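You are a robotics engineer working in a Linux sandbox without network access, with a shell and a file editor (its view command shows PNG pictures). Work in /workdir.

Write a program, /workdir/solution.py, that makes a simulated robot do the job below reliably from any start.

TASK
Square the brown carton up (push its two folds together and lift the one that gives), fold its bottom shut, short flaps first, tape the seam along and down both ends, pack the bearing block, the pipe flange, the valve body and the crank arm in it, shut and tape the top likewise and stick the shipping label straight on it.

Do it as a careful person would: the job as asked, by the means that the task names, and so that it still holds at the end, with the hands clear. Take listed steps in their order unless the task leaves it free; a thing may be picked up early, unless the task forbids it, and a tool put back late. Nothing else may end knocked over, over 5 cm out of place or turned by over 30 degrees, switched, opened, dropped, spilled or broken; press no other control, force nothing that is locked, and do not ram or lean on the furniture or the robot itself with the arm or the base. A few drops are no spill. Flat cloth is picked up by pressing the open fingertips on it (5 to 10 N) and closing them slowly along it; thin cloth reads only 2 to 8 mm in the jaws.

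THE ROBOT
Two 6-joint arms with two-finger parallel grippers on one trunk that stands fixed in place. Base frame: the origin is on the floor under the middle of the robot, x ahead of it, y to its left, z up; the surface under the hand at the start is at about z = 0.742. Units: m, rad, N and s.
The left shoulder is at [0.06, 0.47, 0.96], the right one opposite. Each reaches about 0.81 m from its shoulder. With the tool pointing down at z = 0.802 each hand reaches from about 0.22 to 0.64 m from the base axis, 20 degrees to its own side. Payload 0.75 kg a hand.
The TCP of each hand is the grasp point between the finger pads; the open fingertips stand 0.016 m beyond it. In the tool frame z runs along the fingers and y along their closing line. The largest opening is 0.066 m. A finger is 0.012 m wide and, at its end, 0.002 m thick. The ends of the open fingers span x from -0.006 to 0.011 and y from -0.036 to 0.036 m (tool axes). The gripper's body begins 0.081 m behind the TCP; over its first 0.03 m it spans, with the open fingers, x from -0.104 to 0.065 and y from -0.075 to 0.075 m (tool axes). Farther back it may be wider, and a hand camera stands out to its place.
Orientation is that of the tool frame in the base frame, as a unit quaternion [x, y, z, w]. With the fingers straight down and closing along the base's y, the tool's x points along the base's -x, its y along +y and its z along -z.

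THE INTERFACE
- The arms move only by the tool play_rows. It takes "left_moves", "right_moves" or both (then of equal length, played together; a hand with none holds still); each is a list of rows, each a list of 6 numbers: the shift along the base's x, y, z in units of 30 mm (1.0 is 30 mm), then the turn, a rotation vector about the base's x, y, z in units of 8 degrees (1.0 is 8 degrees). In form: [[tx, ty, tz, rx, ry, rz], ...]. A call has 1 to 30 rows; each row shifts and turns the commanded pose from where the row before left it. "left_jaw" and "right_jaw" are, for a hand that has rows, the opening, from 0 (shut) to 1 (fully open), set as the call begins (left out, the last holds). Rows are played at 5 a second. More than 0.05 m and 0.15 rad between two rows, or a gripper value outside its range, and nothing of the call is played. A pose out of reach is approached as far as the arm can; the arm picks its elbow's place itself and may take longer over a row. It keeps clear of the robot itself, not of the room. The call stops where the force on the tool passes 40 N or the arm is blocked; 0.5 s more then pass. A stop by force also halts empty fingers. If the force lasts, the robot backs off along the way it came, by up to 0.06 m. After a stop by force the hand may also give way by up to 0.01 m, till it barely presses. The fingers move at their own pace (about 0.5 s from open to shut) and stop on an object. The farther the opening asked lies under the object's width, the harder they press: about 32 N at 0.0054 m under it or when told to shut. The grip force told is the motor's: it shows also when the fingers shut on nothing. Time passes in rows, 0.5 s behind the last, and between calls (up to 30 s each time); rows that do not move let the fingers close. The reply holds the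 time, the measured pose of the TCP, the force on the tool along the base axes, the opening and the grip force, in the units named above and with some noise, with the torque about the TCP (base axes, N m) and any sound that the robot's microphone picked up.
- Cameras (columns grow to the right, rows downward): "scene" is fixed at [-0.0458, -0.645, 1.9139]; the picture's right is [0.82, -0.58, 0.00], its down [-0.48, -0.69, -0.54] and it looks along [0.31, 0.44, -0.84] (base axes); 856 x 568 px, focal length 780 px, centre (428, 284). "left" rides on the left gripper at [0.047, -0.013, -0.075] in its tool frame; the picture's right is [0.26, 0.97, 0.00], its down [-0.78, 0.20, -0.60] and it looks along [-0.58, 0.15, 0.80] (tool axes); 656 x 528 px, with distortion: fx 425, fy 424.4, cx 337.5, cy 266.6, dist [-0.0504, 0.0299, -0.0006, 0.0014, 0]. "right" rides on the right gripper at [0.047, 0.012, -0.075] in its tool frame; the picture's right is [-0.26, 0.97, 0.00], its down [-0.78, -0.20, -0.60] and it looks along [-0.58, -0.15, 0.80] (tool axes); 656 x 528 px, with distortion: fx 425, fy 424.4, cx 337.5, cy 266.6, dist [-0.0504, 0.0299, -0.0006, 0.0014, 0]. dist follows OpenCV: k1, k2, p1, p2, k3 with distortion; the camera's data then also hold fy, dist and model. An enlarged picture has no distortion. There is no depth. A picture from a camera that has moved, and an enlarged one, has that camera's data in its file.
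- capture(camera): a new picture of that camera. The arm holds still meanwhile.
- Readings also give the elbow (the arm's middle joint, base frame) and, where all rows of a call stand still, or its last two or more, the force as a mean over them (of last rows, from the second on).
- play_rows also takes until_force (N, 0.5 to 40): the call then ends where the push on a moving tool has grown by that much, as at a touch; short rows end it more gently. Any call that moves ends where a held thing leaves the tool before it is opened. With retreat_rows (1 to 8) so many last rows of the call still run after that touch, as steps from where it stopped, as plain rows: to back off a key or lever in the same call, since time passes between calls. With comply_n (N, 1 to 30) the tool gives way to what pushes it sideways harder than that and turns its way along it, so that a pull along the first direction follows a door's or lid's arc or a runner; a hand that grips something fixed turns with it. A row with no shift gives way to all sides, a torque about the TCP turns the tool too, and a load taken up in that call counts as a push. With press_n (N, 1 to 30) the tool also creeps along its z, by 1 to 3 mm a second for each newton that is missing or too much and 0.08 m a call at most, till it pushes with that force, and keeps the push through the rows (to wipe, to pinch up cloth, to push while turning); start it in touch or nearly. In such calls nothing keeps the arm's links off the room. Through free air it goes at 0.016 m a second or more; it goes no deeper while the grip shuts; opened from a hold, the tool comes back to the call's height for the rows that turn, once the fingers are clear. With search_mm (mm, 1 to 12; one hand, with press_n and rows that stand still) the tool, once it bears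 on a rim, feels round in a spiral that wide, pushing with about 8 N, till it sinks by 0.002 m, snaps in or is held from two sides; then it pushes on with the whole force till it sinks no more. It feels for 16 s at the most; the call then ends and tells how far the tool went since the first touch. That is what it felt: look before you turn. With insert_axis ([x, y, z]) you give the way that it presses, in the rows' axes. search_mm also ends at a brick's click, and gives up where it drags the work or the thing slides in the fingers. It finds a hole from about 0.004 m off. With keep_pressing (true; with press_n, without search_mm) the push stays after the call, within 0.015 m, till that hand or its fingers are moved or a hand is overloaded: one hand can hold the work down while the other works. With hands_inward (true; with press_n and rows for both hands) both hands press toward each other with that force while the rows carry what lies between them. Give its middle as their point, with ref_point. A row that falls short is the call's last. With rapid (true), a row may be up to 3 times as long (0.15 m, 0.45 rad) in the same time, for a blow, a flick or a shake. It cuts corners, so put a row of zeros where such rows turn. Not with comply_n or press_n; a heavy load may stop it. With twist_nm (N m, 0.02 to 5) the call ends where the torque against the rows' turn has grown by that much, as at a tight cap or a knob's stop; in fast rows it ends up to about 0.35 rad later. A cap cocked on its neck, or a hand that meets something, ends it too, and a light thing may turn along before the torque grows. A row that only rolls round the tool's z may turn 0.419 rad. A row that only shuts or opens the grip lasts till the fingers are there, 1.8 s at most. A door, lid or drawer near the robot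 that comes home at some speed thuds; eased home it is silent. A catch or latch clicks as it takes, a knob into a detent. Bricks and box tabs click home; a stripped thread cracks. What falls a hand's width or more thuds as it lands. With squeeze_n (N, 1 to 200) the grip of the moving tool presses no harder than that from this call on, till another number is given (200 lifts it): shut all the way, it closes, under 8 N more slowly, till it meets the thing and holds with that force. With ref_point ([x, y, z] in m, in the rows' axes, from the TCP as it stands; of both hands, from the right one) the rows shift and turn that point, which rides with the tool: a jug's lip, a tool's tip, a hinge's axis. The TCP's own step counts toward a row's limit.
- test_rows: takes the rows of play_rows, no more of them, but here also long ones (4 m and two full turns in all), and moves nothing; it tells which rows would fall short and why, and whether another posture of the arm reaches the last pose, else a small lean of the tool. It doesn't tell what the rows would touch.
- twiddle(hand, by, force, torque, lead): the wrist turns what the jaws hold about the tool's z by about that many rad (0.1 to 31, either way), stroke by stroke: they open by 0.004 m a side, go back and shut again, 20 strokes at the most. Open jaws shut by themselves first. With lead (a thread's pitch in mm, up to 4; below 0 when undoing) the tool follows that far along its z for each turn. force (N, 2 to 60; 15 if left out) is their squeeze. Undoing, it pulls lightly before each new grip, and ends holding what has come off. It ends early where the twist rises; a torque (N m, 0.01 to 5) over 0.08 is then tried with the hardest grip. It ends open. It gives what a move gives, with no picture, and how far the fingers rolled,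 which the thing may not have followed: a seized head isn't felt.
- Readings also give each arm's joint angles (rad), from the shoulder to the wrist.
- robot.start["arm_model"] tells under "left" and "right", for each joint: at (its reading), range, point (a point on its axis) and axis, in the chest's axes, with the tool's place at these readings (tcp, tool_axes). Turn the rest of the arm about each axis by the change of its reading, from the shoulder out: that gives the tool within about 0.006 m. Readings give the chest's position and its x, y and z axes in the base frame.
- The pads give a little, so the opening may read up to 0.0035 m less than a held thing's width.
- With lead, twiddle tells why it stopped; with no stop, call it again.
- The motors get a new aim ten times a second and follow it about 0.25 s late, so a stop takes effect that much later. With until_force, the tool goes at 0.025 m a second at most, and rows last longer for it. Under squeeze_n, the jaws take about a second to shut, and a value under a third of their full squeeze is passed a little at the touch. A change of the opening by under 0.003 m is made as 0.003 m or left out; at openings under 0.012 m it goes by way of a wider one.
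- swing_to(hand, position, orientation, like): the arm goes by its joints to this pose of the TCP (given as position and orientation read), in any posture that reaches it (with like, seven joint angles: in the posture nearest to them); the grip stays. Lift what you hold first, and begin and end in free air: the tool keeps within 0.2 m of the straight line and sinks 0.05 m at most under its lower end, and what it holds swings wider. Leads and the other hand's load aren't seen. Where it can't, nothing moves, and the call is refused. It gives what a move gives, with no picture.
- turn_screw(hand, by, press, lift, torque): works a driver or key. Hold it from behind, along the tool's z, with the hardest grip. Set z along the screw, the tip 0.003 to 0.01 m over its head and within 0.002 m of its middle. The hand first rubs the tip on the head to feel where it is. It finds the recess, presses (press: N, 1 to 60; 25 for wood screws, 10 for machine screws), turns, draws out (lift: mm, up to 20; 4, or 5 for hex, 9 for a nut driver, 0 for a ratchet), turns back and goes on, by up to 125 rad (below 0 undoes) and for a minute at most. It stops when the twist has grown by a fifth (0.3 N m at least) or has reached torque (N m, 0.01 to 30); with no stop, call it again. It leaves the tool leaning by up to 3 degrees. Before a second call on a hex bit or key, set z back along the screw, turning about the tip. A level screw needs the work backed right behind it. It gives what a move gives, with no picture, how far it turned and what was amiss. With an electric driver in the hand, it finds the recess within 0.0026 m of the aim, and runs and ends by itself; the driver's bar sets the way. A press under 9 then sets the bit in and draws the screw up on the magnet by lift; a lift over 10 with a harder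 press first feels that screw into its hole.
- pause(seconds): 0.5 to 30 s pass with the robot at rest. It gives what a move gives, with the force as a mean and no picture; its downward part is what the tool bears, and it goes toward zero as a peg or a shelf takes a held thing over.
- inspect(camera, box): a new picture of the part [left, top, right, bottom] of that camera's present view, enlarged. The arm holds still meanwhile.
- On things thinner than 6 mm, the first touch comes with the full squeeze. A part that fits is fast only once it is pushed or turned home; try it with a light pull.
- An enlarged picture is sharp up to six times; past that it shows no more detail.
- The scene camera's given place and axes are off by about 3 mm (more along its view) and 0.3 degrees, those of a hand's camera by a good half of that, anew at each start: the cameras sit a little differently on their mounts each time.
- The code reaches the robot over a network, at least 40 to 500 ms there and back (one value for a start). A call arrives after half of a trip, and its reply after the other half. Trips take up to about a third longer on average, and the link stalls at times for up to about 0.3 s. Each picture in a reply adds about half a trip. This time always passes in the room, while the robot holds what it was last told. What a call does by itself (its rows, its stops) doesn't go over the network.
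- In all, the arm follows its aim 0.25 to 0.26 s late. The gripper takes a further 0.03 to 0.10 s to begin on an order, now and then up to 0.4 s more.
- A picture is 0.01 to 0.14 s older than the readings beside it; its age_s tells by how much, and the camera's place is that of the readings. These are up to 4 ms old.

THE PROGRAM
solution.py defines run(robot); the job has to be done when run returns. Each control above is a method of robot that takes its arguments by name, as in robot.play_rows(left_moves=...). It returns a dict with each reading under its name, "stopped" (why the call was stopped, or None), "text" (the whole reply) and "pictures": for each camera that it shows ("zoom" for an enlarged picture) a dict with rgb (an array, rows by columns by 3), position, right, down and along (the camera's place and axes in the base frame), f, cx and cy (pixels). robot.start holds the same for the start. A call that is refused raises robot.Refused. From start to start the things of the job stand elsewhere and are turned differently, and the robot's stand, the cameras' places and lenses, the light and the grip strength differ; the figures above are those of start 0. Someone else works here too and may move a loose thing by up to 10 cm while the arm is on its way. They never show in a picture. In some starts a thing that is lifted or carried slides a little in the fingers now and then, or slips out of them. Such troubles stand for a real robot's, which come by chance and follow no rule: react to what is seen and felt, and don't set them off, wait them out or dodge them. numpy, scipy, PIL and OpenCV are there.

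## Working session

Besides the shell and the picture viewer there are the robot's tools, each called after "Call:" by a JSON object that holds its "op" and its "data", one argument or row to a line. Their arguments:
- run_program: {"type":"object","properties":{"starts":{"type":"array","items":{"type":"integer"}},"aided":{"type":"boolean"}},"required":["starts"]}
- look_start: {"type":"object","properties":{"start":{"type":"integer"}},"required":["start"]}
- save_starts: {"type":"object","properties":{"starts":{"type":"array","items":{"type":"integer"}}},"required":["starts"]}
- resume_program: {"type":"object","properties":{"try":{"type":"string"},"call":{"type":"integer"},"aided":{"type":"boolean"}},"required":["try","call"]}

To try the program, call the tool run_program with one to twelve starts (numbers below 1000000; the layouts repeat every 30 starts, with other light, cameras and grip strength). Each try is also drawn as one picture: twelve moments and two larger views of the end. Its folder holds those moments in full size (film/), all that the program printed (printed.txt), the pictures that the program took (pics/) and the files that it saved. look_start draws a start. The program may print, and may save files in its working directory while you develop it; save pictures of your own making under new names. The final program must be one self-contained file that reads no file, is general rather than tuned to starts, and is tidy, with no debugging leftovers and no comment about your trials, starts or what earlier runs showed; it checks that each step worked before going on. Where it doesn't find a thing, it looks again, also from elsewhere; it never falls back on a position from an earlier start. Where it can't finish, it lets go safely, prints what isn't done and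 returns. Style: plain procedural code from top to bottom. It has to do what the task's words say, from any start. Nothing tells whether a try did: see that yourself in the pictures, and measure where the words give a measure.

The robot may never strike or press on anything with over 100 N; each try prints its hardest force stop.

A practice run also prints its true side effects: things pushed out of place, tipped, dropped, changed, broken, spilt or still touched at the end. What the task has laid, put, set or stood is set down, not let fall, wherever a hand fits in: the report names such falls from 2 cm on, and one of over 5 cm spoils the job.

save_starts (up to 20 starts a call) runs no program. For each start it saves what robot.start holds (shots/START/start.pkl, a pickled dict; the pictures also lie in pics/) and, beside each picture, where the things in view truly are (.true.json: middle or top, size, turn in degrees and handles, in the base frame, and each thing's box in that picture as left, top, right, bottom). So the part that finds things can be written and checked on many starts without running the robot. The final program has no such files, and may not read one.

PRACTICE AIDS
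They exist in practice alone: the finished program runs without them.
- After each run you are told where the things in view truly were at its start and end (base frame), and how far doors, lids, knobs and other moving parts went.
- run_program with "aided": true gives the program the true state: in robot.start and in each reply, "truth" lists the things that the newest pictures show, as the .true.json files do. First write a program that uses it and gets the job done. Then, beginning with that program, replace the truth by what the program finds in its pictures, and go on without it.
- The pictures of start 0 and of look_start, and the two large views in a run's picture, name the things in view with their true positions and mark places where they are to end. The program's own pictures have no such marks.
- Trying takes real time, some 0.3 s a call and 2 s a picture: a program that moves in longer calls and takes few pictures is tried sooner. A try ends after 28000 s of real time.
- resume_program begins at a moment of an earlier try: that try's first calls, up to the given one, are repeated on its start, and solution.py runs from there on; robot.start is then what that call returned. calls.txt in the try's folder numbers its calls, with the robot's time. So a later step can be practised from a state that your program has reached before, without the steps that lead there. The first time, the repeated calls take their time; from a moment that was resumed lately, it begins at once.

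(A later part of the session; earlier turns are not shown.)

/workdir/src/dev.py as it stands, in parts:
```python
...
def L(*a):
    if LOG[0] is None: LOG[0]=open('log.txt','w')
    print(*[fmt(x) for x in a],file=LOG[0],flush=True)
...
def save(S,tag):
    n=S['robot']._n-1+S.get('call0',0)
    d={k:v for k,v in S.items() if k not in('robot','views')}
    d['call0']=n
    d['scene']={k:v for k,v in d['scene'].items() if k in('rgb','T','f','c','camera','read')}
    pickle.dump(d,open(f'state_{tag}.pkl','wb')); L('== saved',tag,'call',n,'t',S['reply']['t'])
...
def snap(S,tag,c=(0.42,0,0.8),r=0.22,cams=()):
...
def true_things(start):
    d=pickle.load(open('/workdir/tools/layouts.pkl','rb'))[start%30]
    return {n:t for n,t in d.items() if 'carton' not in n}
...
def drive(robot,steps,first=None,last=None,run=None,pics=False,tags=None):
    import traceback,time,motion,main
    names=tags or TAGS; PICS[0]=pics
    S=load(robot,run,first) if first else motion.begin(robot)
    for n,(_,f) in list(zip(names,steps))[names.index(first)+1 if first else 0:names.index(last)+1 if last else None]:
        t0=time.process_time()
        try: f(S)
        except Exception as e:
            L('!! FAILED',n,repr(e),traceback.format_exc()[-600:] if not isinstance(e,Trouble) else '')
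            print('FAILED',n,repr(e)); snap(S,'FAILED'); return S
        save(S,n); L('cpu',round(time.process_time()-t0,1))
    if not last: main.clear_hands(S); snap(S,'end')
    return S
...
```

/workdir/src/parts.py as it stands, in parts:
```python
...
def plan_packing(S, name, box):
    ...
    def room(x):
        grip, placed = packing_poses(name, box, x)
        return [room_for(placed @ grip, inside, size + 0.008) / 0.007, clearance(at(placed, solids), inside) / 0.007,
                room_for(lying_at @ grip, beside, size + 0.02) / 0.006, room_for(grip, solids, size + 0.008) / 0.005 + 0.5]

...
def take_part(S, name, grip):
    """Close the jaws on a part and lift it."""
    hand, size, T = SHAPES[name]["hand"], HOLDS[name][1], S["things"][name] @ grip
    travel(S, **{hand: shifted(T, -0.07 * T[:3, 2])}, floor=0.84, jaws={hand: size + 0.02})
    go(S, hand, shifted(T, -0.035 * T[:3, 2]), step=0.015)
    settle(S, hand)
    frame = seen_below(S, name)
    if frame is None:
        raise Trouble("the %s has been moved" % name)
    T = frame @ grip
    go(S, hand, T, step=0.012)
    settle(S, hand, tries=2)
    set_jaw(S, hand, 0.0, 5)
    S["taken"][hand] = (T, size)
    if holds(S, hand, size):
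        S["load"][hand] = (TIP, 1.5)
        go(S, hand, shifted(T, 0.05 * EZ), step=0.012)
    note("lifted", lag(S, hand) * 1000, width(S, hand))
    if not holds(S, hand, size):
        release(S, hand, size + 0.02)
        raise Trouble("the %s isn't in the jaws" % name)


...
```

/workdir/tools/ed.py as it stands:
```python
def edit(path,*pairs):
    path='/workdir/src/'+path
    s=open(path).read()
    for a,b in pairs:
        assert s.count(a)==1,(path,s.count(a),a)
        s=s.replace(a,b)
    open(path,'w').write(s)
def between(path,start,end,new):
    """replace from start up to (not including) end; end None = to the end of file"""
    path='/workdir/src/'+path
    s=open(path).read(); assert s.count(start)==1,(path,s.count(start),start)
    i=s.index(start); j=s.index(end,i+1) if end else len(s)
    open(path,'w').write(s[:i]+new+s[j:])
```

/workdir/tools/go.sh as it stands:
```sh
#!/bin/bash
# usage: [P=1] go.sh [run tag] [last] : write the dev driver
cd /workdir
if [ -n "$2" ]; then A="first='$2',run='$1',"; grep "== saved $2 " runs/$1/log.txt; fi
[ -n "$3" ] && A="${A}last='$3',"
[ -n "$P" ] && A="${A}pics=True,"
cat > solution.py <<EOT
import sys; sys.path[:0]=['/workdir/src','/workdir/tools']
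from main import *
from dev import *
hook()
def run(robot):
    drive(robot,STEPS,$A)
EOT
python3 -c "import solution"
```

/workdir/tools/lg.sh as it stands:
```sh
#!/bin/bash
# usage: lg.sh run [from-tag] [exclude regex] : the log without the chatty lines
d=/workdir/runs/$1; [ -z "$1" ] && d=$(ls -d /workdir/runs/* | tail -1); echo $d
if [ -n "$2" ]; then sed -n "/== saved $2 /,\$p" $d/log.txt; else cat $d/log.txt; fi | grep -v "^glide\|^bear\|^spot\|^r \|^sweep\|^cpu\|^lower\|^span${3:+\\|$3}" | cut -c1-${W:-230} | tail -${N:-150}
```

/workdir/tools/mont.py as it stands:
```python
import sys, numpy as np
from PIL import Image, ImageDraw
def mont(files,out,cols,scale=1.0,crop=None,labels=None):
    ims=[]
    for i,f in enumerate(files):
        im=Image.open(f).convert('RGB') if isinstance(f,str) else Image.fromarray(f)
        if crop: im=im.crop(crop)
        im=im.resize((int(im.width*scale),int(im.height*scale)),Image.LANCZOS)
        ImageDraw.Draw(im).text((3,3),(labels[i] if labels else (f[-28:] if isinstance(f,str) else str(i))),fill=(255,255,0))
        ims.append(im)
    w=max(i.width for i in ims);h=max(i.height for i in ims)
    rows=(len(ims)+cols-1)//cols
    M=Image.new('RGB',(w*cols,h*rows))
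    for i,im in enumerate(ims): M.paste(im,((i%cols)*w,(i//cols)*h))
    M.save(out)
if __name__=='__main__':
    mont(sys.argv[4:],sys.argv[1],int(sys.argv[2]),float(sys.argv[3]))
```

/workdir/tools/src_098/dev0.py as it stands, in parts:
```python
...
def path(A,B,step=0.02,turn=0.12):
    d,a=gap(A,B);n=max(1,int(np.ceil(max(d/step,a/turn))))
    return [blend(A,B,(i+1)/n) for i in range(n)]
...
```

```bash
cd /workdir; sed -i 's/size + 0\.02)/size + 0.015)/g; s/size + 0\.02}/size + 0.015}/' src/parts.py; grep -n "0.015" src/parts.py | cut -c1-120; N=200 W=150 tools/lg.sh 100_start30 "" "odd\|^above\|^start\|^carton is\|^still\|^grip\|^end view\|^anchor\|^reached\|^free\|^down\|^held \[\|^ratings\|^left o\|^far\|^middle\|^edge\|^near\|^off\|^nose\|^laid\|^stood\|^pack plan\|^lifted\|^135\|^116\|^84\|^38" | tail -75
```

```text
8:         "valve body": (vec(0, 0, 0.015), 0.036, 180, vec(-1, 1)), "crank arm": (vec(-0.0305, 0, 0.008), 0.029, 0, vec
42:                room_for(lying_at @ grip, beside, size + 0.015) / 0.006, room_for(grip, solids, size + 0.008) / 0.005
54:    travel(S, **{hand: shifted(T, -0.07 * T[:3, 2])}, floor=0.84, jaws={hand: size + 0.015})
55:    go(S, hand, shifted(T, -0.035 * T[:3, 2]), step=0.015)
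70:        release(S, hand, size + 0.015)
/workdir/runs/100_start30
guess [0.4482, 0.0006, 0.1047] 0.7503
calibrated [0.4452, 0.0208, 0.0579] [1.0, 0.98, 0.99, 0.99, 0.99, 0.93, 0.71, 0.93, 0.99, 0.93, 0.9, 0.86, 0.99] [-0.9766, 0.1276, -0.1821, 0.0018, 2.
== saved seen call 61 t 104.4
mat [294.9581, -31.8864, -0.092]
spun [0.448, 0.028, 0.744] -90.0 0 lw=14
squared [0.446, -0.065, 0.744] -92.0 0 lw=93
== saved square call 101 t 193.5
stand right 0.8413
in [0.449, -0.064, 0.744] -92.0 0 lw=92
width 0.0026
== saved up call 121 t 226.8
short plan 0.4861 [-28.3456, 2.234, 88.1183, -0.55, -6.5855, 91.843, -8.4928, -12.0181, 93.8235, -1.0245, -7.9454, 86.4095] [-0.0115, 0.0334]
bent [0.458, -0.004, 0.868] 150.0 90 lbf=142 lw=88 rbf=157
== saved short1 call 152 t 280.0
long plan 0.9175 [-45.0, 0.0, 17.6208, -38.132, 189.956] [0.0404, 0.0059]
right down [0.453, 0.003, 0.869] 152.0 90 kbf=90 ktf=4 lbf=90 lw=87 rbf=95
long [0.454, 0.003, 0.868] 152.0 90 fbf=90 kbf=90 ktf=3 lbf=91 lw=87 rbf=95
raise 0.4298
whole True
lay 0.3321
taped [0.456, 0.006, 0.868] 152.0 90 fbf=90 kbf=90 lbf=90 lw=88 rbf=95
tape [0.45, 0.36, 0.32, 0.66, 0.68, 0.68, 0.69, 0.69, 0.7, 0.72, 0.73, 0.73, 0.74, 0.73, 0.62, 0.65, 0.6, 0.58]
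== saved tape1 call 293 t 487.8
turn over 1 left [-0.7719, 1.0]
turn over 1 right [0.9899, 0.2944]
turn over -1 left [0.39, 1.0]
turn over -1 right [0.9899, 0.6907]
tape [nan, nan, nan, -0.01, 0.01, 0.0, -0.01, 0.02, 0.02, 0.01, 0.0, -0.0, 0.06, 0.0, nan, 0.01, -0.02, -0.01]
== saved over call 325 t 534.5
shift [1.0, 1.0]
swing plan 1.0636 [-2.865, 30.124, 93.6083, 2.6219, -32.5215, 88.7501]
swung [0.436, 0.047, 0.794] -28.0 90 ftf=-84 ktf=-80 lw=88
== saved open call 358 t 584.3
set down [-0.6411, -1.5138, -0.6601] [0.6411, 1.5138, -4.3399, 1.3009, 2.8217, -0.0573] 0.0403
packed bearing block [-47.8803, -32.1618, 0.0]
set down [1.2964, -1.3972, 0.9184] [-1.2964, 1.3972, -5.9184, 1.293, 1.0522, -1.1365] 0.0355
packed valve body [-34.274, 28.2557, 0.0]
set down [1.3227, 0.1445, -1.8295] [-1.3227, -0.1445, -6.1705, 1.5648, 4.1465, 3.3899] 0.03
packed pipe flange [49.0135, 22.2195, 0.0]
set down [-0.5739, -1.5518, -7.2454] [0.5739, 1.5518, -3.7546, -3.5506, 0.4166, 2.1251] 0.0289
packed crank arm [48.7352, -29.1082, 0.0]
== saved packed call 493 t 770.6
short plan 0.7146 [-26.9543, 4.8265, 97.8446, 1.6621, -6.2571, 92.0, -4.361, -16.6601, 97.8156, -2.3368, -16.6532, 84.1134] [-0.0109, 0.0336]
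bent [0.439, 0.04, 0.794] -27.0 90 ftf=-42 ltf=145 lw=88 rtf=141
== saved short2 call 524 t 819.8
swing plan 1.3208 [0.0, 30.0, 90.0, 0.0, -30.0, 90.0]
swung [0.45, 0.053, 0.794] -26.0 90 ftf=42 ktf=22 ltf=88 lw=88 rtf=86
long plan 0.8592 [-45.0, 180.0, 23.1914, -39.734, 167.7116] [0.0401, 0.0068]
right down [0.448, 0.056, 0.794] -25.0 90 ftf=6 ktf=90 ltf=90 lw=89 rtf=90
long [0.448, 0.056, 0.794] -25.0 90 ftf=90 ktf=90 ltf=90 lw=89 rtf=90
raise 0.4503
whole True
lay 0.3445
taped [0.449, 0.054, 0.794] -25.0 90 ftf=90 ktf=90 ltf=90 lw=89 rtf=90
tape [0.62, 0.56, 0.49, 0.69, 0.69, 0.71, 0.71, 0.71, 0.7, 0.73, 0.73, 0.74, 0.74, 0.74, 0.61, 0.62, 0.63, 0.62]
== saved tape2 call 677 t 1051.9
label grip 1.0 [1.0, 0.0, 0.0] [0.0, 0.0, 1.0]
open [0.449, 0.054, 0.794] -25.0 90 ftf=90 ktf=90 ltf=90 lw=89 rtf=90
label fit [-1.1652, -4.1806, 0.2285] [0.0724, 17.2243] [[105, 103]]
dab left [0.4067, 0.0, -0.9135]
label off [0.0013, 0.0025, -0.0005]
== saved label call 778 t 1191.1
end [0.444, 0.059, 0.794] -24.0 90 ftf=90 ktf=90 ltf=90 lw=89 rtf=90
```

View /workdir/runs/100_start30/film.png

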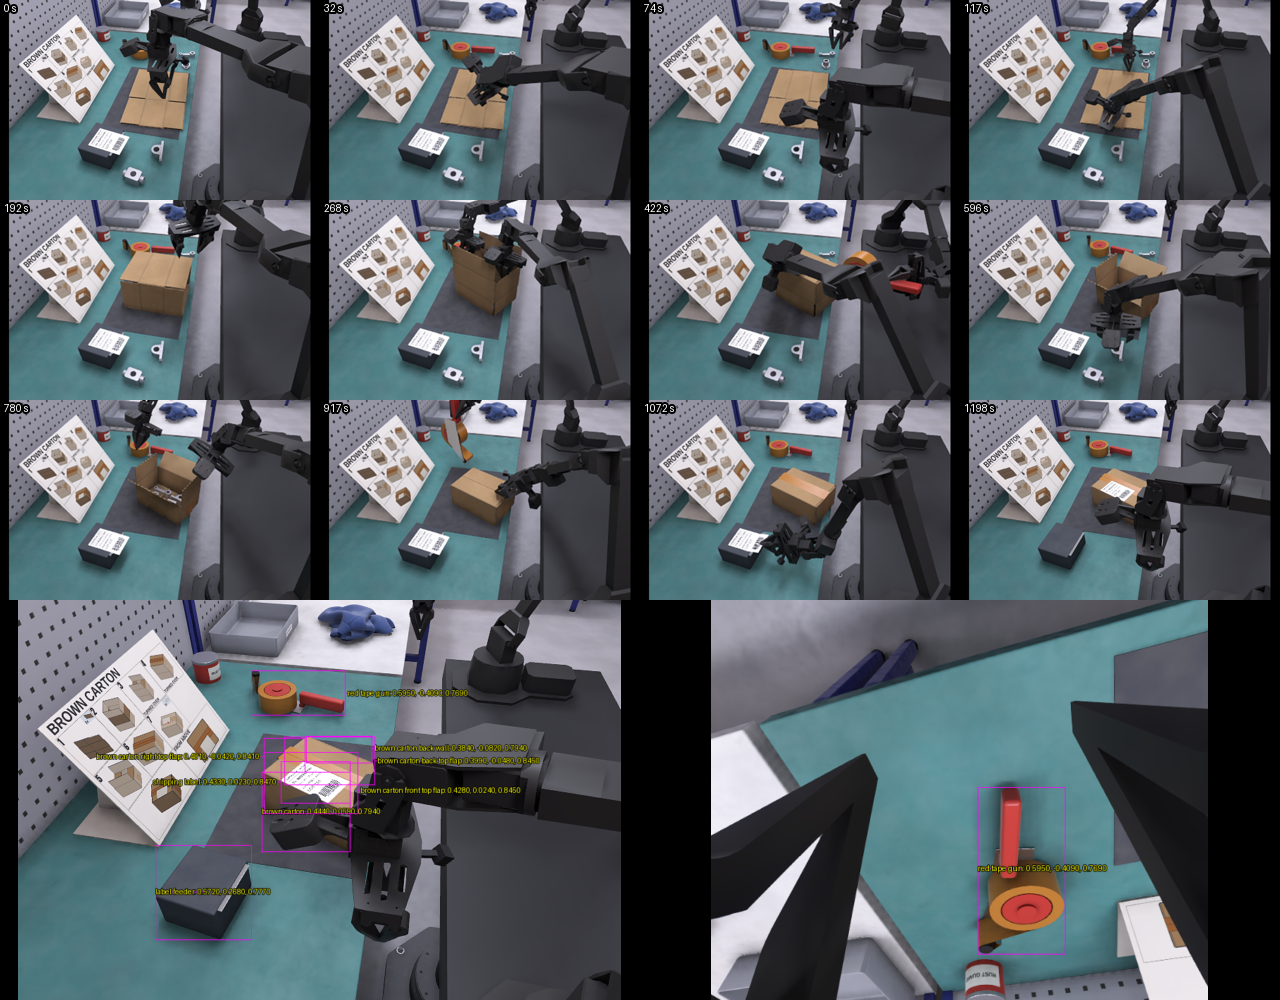

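```bash
cd /workdir; python3 - <<'EOF'
import sys; sys.path.insert(0,'/workdir/tools')
from ed import *
edit('dev.py',("        save(S,n); L('cpu'","        if n=='seen' and os.path.exists('/workdir/tools/CARD'): snap(S,'card',c=(0.78,0.0,0.85),r=0.2)\n        save(S,n); L('cpu'"))
EOF
touch tools/CARD; tools/go.sh "" ""
```

```text
(no output)
```

Call:
{"op": "run_program", "data": {
  "starts": [45,51,52,54],
  "aided": true
}}

```text
start 45: the program ran to its end; ended at 1536 s after 837 calls; force stops 0; side effects: none; picture: runs/102_start45/film.png
truly, at the start (base frame, m): brown carton middle [0.404, -0.089, 0.744], turned -55.0 degrees; bearing block middle [0.323, 0.258, 0.754], turned 107.0 degrees; brown carton inside top [0.367, -0.114, 0.82], turned -55.0 degrees; pipe flange middle [0.304, -0.331, 0.756], turned 169.0 degrees; valve body middle [0.486, 0.381, 0.757], turned 149.0 degrees; crank arm middle [0.332, -0.436, 0.752], turned 93.0 degrees; shipping label middle [0.405, 0.26, 0.815], turned -92.0 degrees; brown carton left top flap middle [0.453, -0.011, 0.75], turned to 0.0 degrees (shut 90.0, open 0.0); label feeder middle [0.431, 0.259, 0.777], turned -92.0 degrees; brown carton left wall middle [0.383, -0.06, 0.75], turned to 2.0 degrees (shut 90.0, open 0.0); brown carton front top flap middle [0.476, -0.037, 0.744], turned to 0.0 degrees (shut 90.0, open 0.0); brown carton left bottom flap middle [0.314, -0.109, 0.75], turned to 0.0 degrees (shut 90.0, open 0.0); brown carton front bottom flap middle [0.331, -0.14, 0.744], turned to 0.0 degrees (shut 90.0, open 0.0); brown carton back bottom flap middle [0.418, -0.262, 0.753], turned to 0.0 degrees (shut 90.0, open 0.0); brown carton back wall middle [0.49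, -0.211, 0.753], turned to 178.0 degrees (shut 90.0, open 0.0); brown carton back top flap middle [0.563, -0.16, 0.753], turned to 0.0 degrees (shut 90.0, open 0.0)
truly, at the end (base frame, m): brown carton middle [0.37, 0.031, 0.794], turned -23.0 degrees; shipping label middle [0.357, -0.007, 0.847], turned -113.0 degrees; label feeder middle [0.431, 0.259, 0.777], turned -92.0 degrees; brown carton back wall middle [0.315, -0.112, 0.794], turned to 91.3 degrees (shut 90.0, open 0.0); red tape gun middle [0.524, -0.363, 0.769], turned 26.0 degrees; brown carton back top flap middle [0.329, -0.077, 0.845], turned to 89.6 degrees (shut 90.0, open 0.0); brown carton right top flap middle [0.41, -0.07, 0.841], turned to 90.7 degrees (shut 90.0, open 0.0); brown carton right wall middle [0.446, -0.084, 0.794], turned to 88.7 degrees (shut 90.0, open 0.0); brown carton left top flap middle [0.275, -0.012, 0.841], turned to 90.0 degrees (shut 90.0, open 0.0); brown carton front top flap middle [0.356, -0.004, 0.845], turned to 90.3 degrees (shut 90.0, open 0.0); brown carton left wall middle [0.239, 0.002, 0.794], turned to 88.7 degrees (shut 90.0, open 0.0)
truly, parts that move: brown carton left top flap turns from 90 (shut) to 0 (open) degrees: 0 at the start, -0.4 to 138.7 on the way, 90 at the end; brown carton left wall turns from 90 (shut) to 0 (open) degrees: 2 at the start, 2 to 135 on the way, 88.7 at the end; brown carton front top flap turns from 90 (shut) to 0 (open) degrees: 0 at the start, -83.3 to 90.4 on the way, 90.3 at the end; brown carton left bottom flap turns from 90 (shut) to 0 (open) degrees: 0 at the start, 0 to 143.8 on the way, 89.7 at the end; brown carton front bottom flap turns from 90 (shut) to 0 (open) degrees: 0 at the start, -2.2 to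 90.3 on the way, 90 at the end; brown carton back bottom flap turns from 90 (shut) to 0 (open) degrees: 0 at the start, -2.2 to 90.3 on the way, 90 at the end; brown carton back wall turns from 90 (shut) to 0 (open) degrees: 178 at the start, 45 to 178 on the way, 91.3 at the end; brown carton back top flap turns from 90 (shut) to 0 (open) degrees: 0 at the start, -79.9 to 90.4 on the way, 89.6 at the end

start 51: the program ran to its end; ended at 528 s after 261 calls; force stops 0; side effects: none; picture: runs/102_start51/film.png
truly, at the start (base frame, m): brown carton middle [0.503, 0.02, 0.744], turned -105.0 degrees; bearing block middle [0.384, 0.289, 0.754], turned -172.0 degrees; brown carton inside top [0.46, 0.032, 0.82], turned -105.0 degrees; pipe flange middle [0.362, -0.301, 0.756], turned -126.0 degrees; valve body middle [0.484, 0.417, 0.757], turned 72.0 degrees; crank arm middle [0.373, -0.415, 0.752], turned -101.0 degrees; shipping label middle [0.496, 0.261, 0.815], turned -78.0 degrees; brown carton back bottom flap middle [0.378, -0.102, 0.753], turned to 0.0 degrees (shut 90.0, open 0.0); brown carton back wall middle [0.464, -0.124, 0.753], turned to 178.0 degrees (shut 90.0, open 0.0); label feeder middle [0.522, 0.267, 0.777], turned -78.0 degrees; brown carton left bottom flap middle [0.43, 0.076, 0.75], turned to 0.0 degrees (shut 90.0, open 0.0); brown carton front bottom flap middle [0.417, 0.043, 0.744], turned to 0.0 degrees (shut 90.0, open 0.0); brown carton back top flap middle [0.55, -0.147, 0.753], turned to 0.0 degrees (shut 90.0, open 0.0); brown carton left wall middle [0.512, 0.054, 0.75], turned to 2.0 degrees (shut 90.0, open 0.0); brown carton front top flap middle [0.588, -0.003, 0.744], turned to 0.0 degrees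 (shut 90.0, open 0.0); brown carton left top flap middle [0.594, 0.032, 0.75], turned to 0.0 degrees (shut 90.0, open 0.0)
truly, at the end (base frame, m): brown carton middle [0.451, 0.001, 0.868], turned 152.0 degrees; bearing block middle [0.384, 0.289, 0.754], turned -172.0 degrees; brown carton inside top [0.415, -0.067, 0.913], turned 152.0 degrees; valve body middle [0.484, 0.417, 0.757], turned 72.0 degrees; crank arm middle [0.373, -0.415, 0.752], turned -101.0 degrees; shipping label middle [0.496, 0.261, 0.815], turned -78.0 degrees; brown carton back bottom flap middle [0.377, -0.133, 0.957], turned to 0.1 degrees (shut 90.0, open 0.0); brown carton front bottom flap middle [0.451, 0.001, 0.957], turned to 0.1 degrees (shut 90.0, open 0.0); brown carton right bottom flap middle [0.349, -0.032, 0.915], turned to 89.7 degrees (shut 90.0, open 0.0); brown carton right wall middle [0.315, -0.013, 0.868], turned to 89.2 degrees (shut 90.0, open 0.0); brown carton left bottom flap middle [0.479, -0.101, 0.918], turned to 86.5 degrees (shut 90.0, open 0.0); brown carton back wall middle [0.377, -0.133, 0.868], turned to 90.8 degrees (shut 90.0, open 0.0); brown carton left wall middle [0.512, -0.119, 0.868], turned to 89.2 degrees (shut 90.0, open 0.0); brown carton right top flap middle [0.315, -0.013, 0.784], turned to -0.0 degrees (shut 90.0, open 0.0); brown carton front top flap middle [0.451, 0.0, 0.78], turned to 1.1 degrees (shut 90.0, open 0.0); brown carton back top flap middle [0.377, -0.133, 0.78], turned to 0.1 degrees (shut 90.0, open 0.0)
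truly, parts that move: brown carton back bottom flap turns from 90 (shut) to 0 (open) degrees: 0 at the start, 0 to 0.1 on the way, 0.1 at the end; brown carton back wall turns from 90 (shut) to 0 (open) degrees: 178 at the start, 45 to 178 on the way, 90.8 at the end; brown carton left bottom flap turns from 90 (shut) to 0 (open) degrees: 0 at the start, 0 to 146.6 on the way, 86.5 at the end; brown carton front bottom flap turns from 90 (shut) to 0 (open) degrees: 0 at the start, 0 to 0.1 on the way, 0.1 at the end; brown carton back top flap turns from 90 (shut) to 0 (open) degrees: 0 at the start, -2.5 to 0.8 on the way, 0.1 at the end; brown carton left wall turns from 90 (shut) to 0 (open) degrees: 2 at the start, 2 to 135 on the way, 89.2 at the end; brown carton front top flap turns from 90 (shut) to 0 (open) degrees: 0 at the start, 0 to 1.1 on the way, 1.1 at the end; brown carton left top flap turns from 90 (shut) to 0 (open) degrees: 0 at the start, 0 to 0 on the way, 0 at the end
the fingers don't feel both short flaps bent in
the arms were stopped in row 23 (right hand): the arm was blocked; the commanded pose is now the measured one
the arms were stopped in row 2 (right hand): the arm was blocked; the commanded pose is now the measured one
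the arms were stopped in row 26 (right hand): the arm was blocked; the commanded pose is now the measured one
the arms were stopped in row 2 (right hand): the arm was blocked; the commanded pose is now the measured one
the arms were stopped in row 26 (right hand): the arm was blocked; the commanded pose is now the measured one
the arms were stopped in row 3 (right hand): the arm was blocked; the commanded pose is now the measured one
the arms were stopped in row 24 (right hand): the arm was blocked; the commanded pose is now the measured one
FAILED short1 Trouble("the short flaps don't stay in")

start 52: the program ran to its end; ended at 391 s after 219 calls; force stops 3, the hardest at 40 N; side effects: none; picture: runs/102_start52/film.png
truly, at the start (base frame, m): brown carton middle [0.415, 0.032, 0.744], turned -88.0 degrees; bearing block middle [0.253, 0.259, 0.754], turned -123.0 degrees; brown carton inside top [0.37, 0.031, 0.82], turned -88.0 degrees; pipe flange middle [0.241, -0.305, 0.756], turned -159.0 degrees; valve body middle [0.29, 0.429, 0.757], turned 100.0 degrees; shipping label middle [0.4, 0.31, 0.815], turned -90.0 degrees; brown carton back bottom flap middle [0.33, -0.12, 0.753], turned to 0.0 degrees (shut 90.0, open 0.0); brown carton front bottom flap middle [0.326, 0.03, 0.744], turned to 0.0 degrees (shut 90.0, open 0.0); brown carton left bottom flap middle [0.329, 0.065, 0.75], turned to 0.0 degrees (shut 90.0, open 0.0); brown carton back wall middle [0.419, -0.118, 0.753], turned to 178.0 degrees (shut 90.0, open 0.0); brown carton left wall middle [0.414, 0.067, 0.75], turned to 2.0 degrees (shut 90.0, open 0.0); brown carton back top flap middle [0.508, -0.115, 0.753], turned to 0.0 degrees (shut 90.0, open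 0.0); label feeder middle [0.426, 0.31, 0.777], turned -90.0 degrees; brown carton front top flap middle [0.504, 0.035, 0.744], turned to 0.0 degrees (shut 90.0, open 0.0); brown carton left top flap middle [0.499, 0.07, 0.75], turned to 0.0 degrees (shut 90.0, open 0.0); red tape gun middle [0.469, -0.326, 0.769], turned 10.0 degrees
truly, at the end (base frame, m): brown carton middle [0.4, 0.003, 0.868], turned 150.0 degrees; bearing block middle [0.253, 0.259, 0.754], turned -123.0 degrees; brown carton inside top [0.362, -0.064, 0.913], turned 150.0 degrees; pipe flange middle [0.241, -0.305, 0.756], turned -159.0 degrees; valve body middle [0.29, 0.429, 0.757], turned 100.0 degrees; shipping label middle [0.4, 0.31, 0.815], turned -90.0 degrees; brown carton back bottom flap middle [0.319, -0.127, 0.957], turned to 0.0 degrees (shut 90.0, open 0.0); brown carton front bottom flap middle [0.4, 0.003, 0.957], turned to 0.1 degrees (shut 90.0, open 0.0); brown carton right bottom flap middle [0.295, -0.027, 0.916], turned to 88.7 degrees (shut 90.0, open 0.0); brown carton right wall middle [0.262, -0.007, 0.868], turned to 87.4 degrees (shut 90.0, open 0.0); brown carton left bottom flap middle [0.424, -0.097, 0.916], turned to 89.0 degrees (shut 90.0, open 0.0); brown carton back wall middle [0.319, -0.127, 0.868], turned to 92.6 degrees (shut 90.0, open 0.0); brown carton left wall middle [0.457, -0.118, 0.868], turned to 87.4 degrees (shut 90.0, open 0.0); brown carton right top flap middle [0.262, -0.007, 0.784], turned to 0.0 degrees (shut 90.0, open 0.0); brown carton front top flap middle [0.4, 0.003, 0.78], turned to 0.7 degrees (shut 90.0, open 0.0); brown carton back top flap middle [0.319, -0.127, 0.78], turned to 1.0 degrees (shut 90.0, open 0.0)
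truly, parts that move: brown carton back bottom flap turns from 90 (shut) to 0 (open) degrees: 0 at the start, 0 to 0.2 on the way, 0 at the end; brown carton front bottom flap turns from 90 (shut) to 0 (open) degrees: 0 at the start, 0 to 0.1 on the way, 0.1 at the end; brown carton left bottom flap turns from 90 (shut) to 0 (open) degrees: 0 at the start, 0 to 156 on the way, 89 at the end; brown carton back wall turns from 90 (shut) to 0 (open) degrees: 178 at the start, 45.3 to 178 on the way, 92.6 at the end; brown carton left wall turns from 90 (shut) to 0 (open) degrees: 2 at the start, 2 to 134.7 on the way, 87.4 at the end; brown carton back top flap turns from 90 (shut) to 0 (open) degrees: 0 at the start, 0 to 1 on the way, 1 at the end; brown carton front top flap turns from 90 (shut) to 0 (open) degrees: 0 at the start, 0 to 4.2 on the way, 0.7 at the end; brown carton left top flap turns from 90 (shut) to 0 (open) degrees: 0 at the start, 0 to 0 on the way, -0 at the end
the fingers don't feel both short flaps bent in
the arms were stopped in row 19 (right hand): the arm was blocked; the commanded pose is now the measured one
the arms were stopped in row 15 (right hand): the force on the tool passed its limit at 40 N (the readings are from after the stop); the commanded pose is now the measured one
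the arms were stopped in row 11 (right hand): the arm was blocked; the commanded pose is now the measured one
the arms were stopped in row 9 (right hand): the force on the tool passed its limit at 40 N (the readings are from after the stop); the commanded pose is now the measured one
the arms were stopped in row 7 (right hand): the arm was blocked; the commanded pose is now the measured one
the arms were stopped in row 13 (right hand): the force on the tool passed its limit at 40 N (the readings are from after the stop); the commanded pose is now the measured one
the arms were stopped in row 11 (right hand): the arm was blocked; the commanded pose is now the measured one
FAILED short1 Trouble("the short flaps don't stay in")

start 54: the program ran to its end; ended at 1321 s after 868 calls; force stops 0; side effects: none; picture: runs/102_start54/film.png
truly, at the start (base frame, m): brown carton middle [0.43, 0.014, 0.744], turned -71.0 degrees; bearing block middle [0.391, 0.261, 0.754], turned 82.0 degrees; brown carton inside top [0.387, 0.0, 0.82], turned -71.0 degrees; pipe flange middle [0.344, -0.342, 0.756], turned -103.0 degrees; valve body middle [0.382, 0.388, 0.757], turned 70.0 degrees; crank arm middle [0.331, -0.504, 0.752], turned 26.0 degrees; shipping label middle [0.506, 0.284, 0.815], turned -91.0 degrees; brown carton back bottom flap middle [0.394, -0.156, 0.753], turned to 0.0 degrees (shut 90.0, open 0.0); brown carton front bottom flap middle [0.346, -0.014, 0.744], turned to 0.0 degrees (shut 90.0, open 0.0); brown carton back wall middle [0.478, -0.128, 0.753], turned to 178.0 degrees (shut 90.0, open 0.0); brown carton left bottom flap middle [0.338, 0.02, 0.75], turned to 0.0 degrees (shut 90.0, open 0.0); brown carton left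 wall middle [0.418, 0.048, 0.75], turned to 2.0 degrees (shut 90.0, open 0.0); brown carton back top flap middle [0.562, -0.099, 0.753], turned to 0.0 degrees (shut 90.0, open 0.0); brown carton front top flap middle [0.514, 0.043, 0.744], turned to 0.0 degrees (shut 90.0, open 0.0); brown carton left top flap middle [0.499, 0.075, 0.75], turned to 0.0 degrees (shut 90.0, open 0.0); label feeder middle [0.532, 0.283, 0.777], turned -91.0 degrees
truly, at the end (base frame, m): brown carton middle [0.43, 0.052, 0.794], turned -27.0 degrees; shipping label middle [0.417, 0.012, 0.847], turned -117.0 degrees; label feeder middle [0.532, 0.283, 0.777], turned -91.0 degrees; brown carton back wall middle [0.367, -0.088, 0.794], turned to 92.5 degrees (shut 90.0, open 0.0); red tape gun middle [0.568, -0.392, 0.769], turned 29.0 degrees; brown carton back top flap middle [0.384, -0.054, 0.845], turned to 89.5 degrees (shut 90.0, open 0.0); brown carton left top flap middle [0.333, 0.016, 0.841], turned to 90.0 degrees (shut 90.0, open 0.0); brown carton left wall middle [0.299, 0.032, 0.794], turned to 87.5 degrees (shut 90.0, open 0.0); brown carton front top flap middle [0.413, 0.018, 0.845], turned to 90.3 degrees (shut 90.0, open 0.0); brown carton right top flap middle [0.464, -0.052, 0.841], turned to 90.0 degrees (shut 90.0, open 0.0)
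truly, parts that move: brown carton back bottom flap turns from 90 (shut) to 0 (open) degrees: 0 at the start, -0.1 to 90.3 on the way, 90 at the end; brown carton front bottom flap turns from 90 (shut) to 0 (open) degrees: 0 at the start, 0 to 90.4 on the way, 90 at the end; brown carton back wall turns from 90 (shut) to 0 (open) degrees: 178 at the start, 45 to 178 on the way, 92.5 at the end; brown carton left bottom flap turns from 90 (shut) to 0 (open) degrees: 0 at the start, 0 to 144.2 on the way, 89.7 at the end; brown carton left wall turns from 90 (shut) to 0 (open) degrees: 2 at the start, 2 to 135 on the way, 87.5 at the end; brown carton back top flap turns from 90 (shut) to 0 (open) degrees: 0 at the start, -82.2 to 90.3 on the way, 89.5 at the end; brown carton front top flap turns from 90 (shut) to 0 (open) degrees: 0 at the start, -80.3 to 90.3 on the way, 90.3 at the end; brown carton left top flap turns from 90 (shut) to 0 (open) degrees: 0 at the start, 0 to 144.9 on the way, 90 at the end
```

```bash
cd /workdir; rm tools/CARD; for s in 51 52; do N=400 W=330 tools/lg.sh 102_start$s up "odd\|^above\|^start" | head -19; done; grep -h "^bent \[\[" runs/102_*/log.txt | cut -c1-200; python3 tools/mont.py /tmp/m.png 2 0.8 runs/102_start{45,51,52,54}/s_001_card.png
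```

```text
/workdir/runs/102_start51
== saved up call 152 t 319.7
short plan 0.6113 [-21.9381, 10.9036, 286.9969, 3.1034, 18.9861, 263.3377, -2.522, 0.7705, 269.2139, -1.1921, 10.8374, 273.3595] [0.0348, 0.0334]
bent [0.451, 0.0, 0.868] 152.0 90 lbf=145 lw=90 rbf=148
bent [[[-2.1107, 1.1485, -4.6545], [2.7761, 1.1808, 0.2935]], [[1.7829, -1.137, -1.7921], [-6.4446, 6.5979, 0.0749]]]
free [0.451, 0.001, 0.868] 152.0 90 lbf=86 lw=89 rbf=90
!! trouble the fingers don't feel both short flaps bent in
anchor left [-3.0, 8.0, 27.0, -4.0, -2.0, -0.0] [-0.0, 1.0, 0.0, -0.0, 0.0, -0.0] None
anchor right [-4.0, 0.0, 51.0, 11.0, -14.0, 1.0] [-11.0, -6.0, 0.0, 4.0, -5.0, 0.0] None
posture differs right [53.3399, 42.0585, 2.3797, -2.0146, 127.2073, 3.3088] [53.8175, -12.3395, 94.8787, -1.0626, 82.4983, 4.0739]
stopped stopped in row 23 (right hand): the arm was blocked; the commanded pos [['left', [0.2849, 0.0897, 1.0939], [-1.4368, 0.807, 1.4038], [60.2752, 7.2193, 72.8802, -1.6043, 83.0789, 2.2918], [2.8, -4.0, 4.0]], ['right', [0.3529, -0.0861, 1.143], [-88.3035, -110.5774, -47.6066], [53.8007, 42.3989, 2.1772, -4.1253, 126.6237, 1
STOP [0.451, 0.001, 0.868] 152.0 90 lbf=86 lw=89 rbf=90
!! trouble the arms were stopped in row 23 (right hand): the arm was blocked; the commanded pose is now the measured one
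anchor left [-3.0, 5.0, 20.0, -0.0, 0.0, -0.0] [1.0, 1.0, 0.0, 0.0, -0.0, 0.0] None
anchor right [-9.0, -9.0, 58.0, 16.0, -12.0, 1.0] [-7.0, -9.0, -2.0, 5.0, -4.0, -0.0] None
carton is bottom up [0.4103, -0.0641] [62.0, 89.1, 1.5, 69.1, 0.6, 70.0] 0.85
short plan 0.5067 [-19.4151, 13.9861, 286.8475, 2.1012, 19.0706, 266.0555, -1.4805, 0.5078, 269.5932, -3.0755, 12.4922, 274.9905] [0.035, 0.033]
stopped stopped in row 2 (right hand): the arm was blocked; the commanded pose [['left', [0.2848, -0.0359, 0.9495], [-0.8747, -0.4133, -0.6417], [67.2079, 24.5226, 77.5212, -2.1199, 52.5975, -34.2056], [-0.6, 2.2, -0.1]], ['right', [0.5343, -0.1619, 0.9762], [-21.0446, 3.2188, -27.2772], [33.9191, 61.3065, 1.3751, -3.7815, 115.6
STOP [0.451, 0.001, 0.868] 152.0 90 lbf=86 lw=89 rbf=90
/workdir/runs/102_start52
== saved up call 129 t 247.4
short plan 0.7044 [-25.2899, 4.7845, 89.8042, 1.1552, -10.5278, 92.6043, -3.8575, -8.8818, 96.526, -1.3476, -10.5165, 86.48] [-0.0186, 0.034]
bent [0.399, 0.0, 0.868] 152.0 90 lbf=151 lw=86 rbf=150
bent [[[-2.9411, 1.0737, -1.8604], [4.9863, 2.412, 0.6666]], [[0.8892, -1.4172, 1.2274], [-5.246, 4.5905, 2.6206]]]
free [0.4, 0.003, 0.868] 150.0 90 lbf=89 lw=87 rbf=89
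!! trouble the fingers don't feel both short flaps bent in
anchor left [-2.0, 1.0, 2.0, -0.0, 0.0, -0.0] [-1.0, 1.0, -2.0, 0.0, 1.0, -0.0] None
anchor right [-2.0, -2.0, 10.0, 8.0, -8.0, 0.0] [-8.0, -7.0, -5.0, 4.0, -4.0, 0.0] None
posture differs right [56.876, 41.169, 3.3825, -1.4692, 126.2818, 1.6497] [57.9913, -17.6383, 99.8198, -1.1766, 82.8645, 4.508]
stopped stopped in row 19 (right hand): the arm was blocked; the commanded pos [['left', [0.2489, 0.0954, 1.0955], [-0.3507, 1.0939, -0.1484], [63.4837, 2.1199, 79.1255, -1.6043, 85.0842, 3.8961], [2.1, -3.9, 3.3]], ['right', [0.3276, -0.0675, 1.1472], [-98.0226, -139.1364, -51.8574], [56.7801, 41.3103, 3.495, -1.3751, 126.6237,
STOP [0.4, 0.003, 0.868] 150.0 90 lbf=89 lw=87 rbf=89
!! trouble the arms were stopped in row 19 (right hand): the arm was blocked; the commanded pose is now the measured one
anchor left [-3.0, 5.0, 26.0, -1.0, -0.0, -0.0] [-0.0, 1.0, 2.0, -0.0, 0.0, 0.0] None
anchor right [-8.0, -10.0, 58.0, 17.0, -11.0, 0.0] [-6.0, -10.0, 3.0, 6.0, -4.0, -0.0] None
carton is bottom up [0.3617, -0.064] [60.5, 87.3, 1.9, 68.0, -0.6, 70.0] 0.85
short plan 0.6556 [-24.7278, 15.5354, 292.5468, 2.1319, 11.0572, 264.8323, 0.1457, 4.0212, 278.316, -1.4137, 12.0143, 273.9306] [0.027, 0.034]
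posture differs right [44.9012, 46.0392, 4.0128, -1.8703, 125.8808, 75.5612] [36.5769, 30.0931, 48.4538, -1.6031, 96.184, 147.4083]
stopped stopped in row 15 (right hand): the force on the tool passed its limit [['left', [0.2272, -0.0191, 1.0339], [1.5668, 0.8232, 0.8991], [73.797, 11.5165, 82.2767, -8.0214, 59.473, -20.5119], [0.5, 0.1, 0.1]], ['right', [0.4169, -0.1175, 1.1024], [57.0906, -47.8847, -68.0337], [44.8053, 46.1804, 4.1253, -1.7762, 126.2226, 7
bent [[[-2.0992, -0.5968, -4.9292], [2.2789, 0.8211, 0.8665]], [[2.2004, -0.3451, -2.4417], [-1.2794, 0.5941, 2.0905]]]
bent [[[-2.9413, 1.5966, -7.6274], [-1.1046, 0.8218, -3.1851]], [[2.398, -2.0722, -2.7935], [-6.8497, 3.5149, -0.5436]]]
bent [[[-2.1107, 1.1485, -4.6545], [2.7761, 1.1808, 0.2935]], [[1.7829, -1.137, -1.7921], [-6.4446, 6.5979, 0.0749]]]
bent [[[-2.9411, 1.0737, -1.8604], [4.9863, 2.412, 0.6666]], [[0.8892, -1.4172, 1.2274], [-5.246, 4.5905, 2.6206]]]
bent [[[-1.0093, -0.1127, -5.6423], [2.5963, -0.8484, 4.5929]], [[0.9296, -1.5842, -3.0628], [-1.3948, 1.0262, 0.6614]]]
bent [[[-2.9629, 1.9008, -3.5268], [-2.951, -2.6446, 0.0766]], [[2.8621, -1.7125, -2.6652], [-4.8135, 3.0686, 0.2885]]]
```

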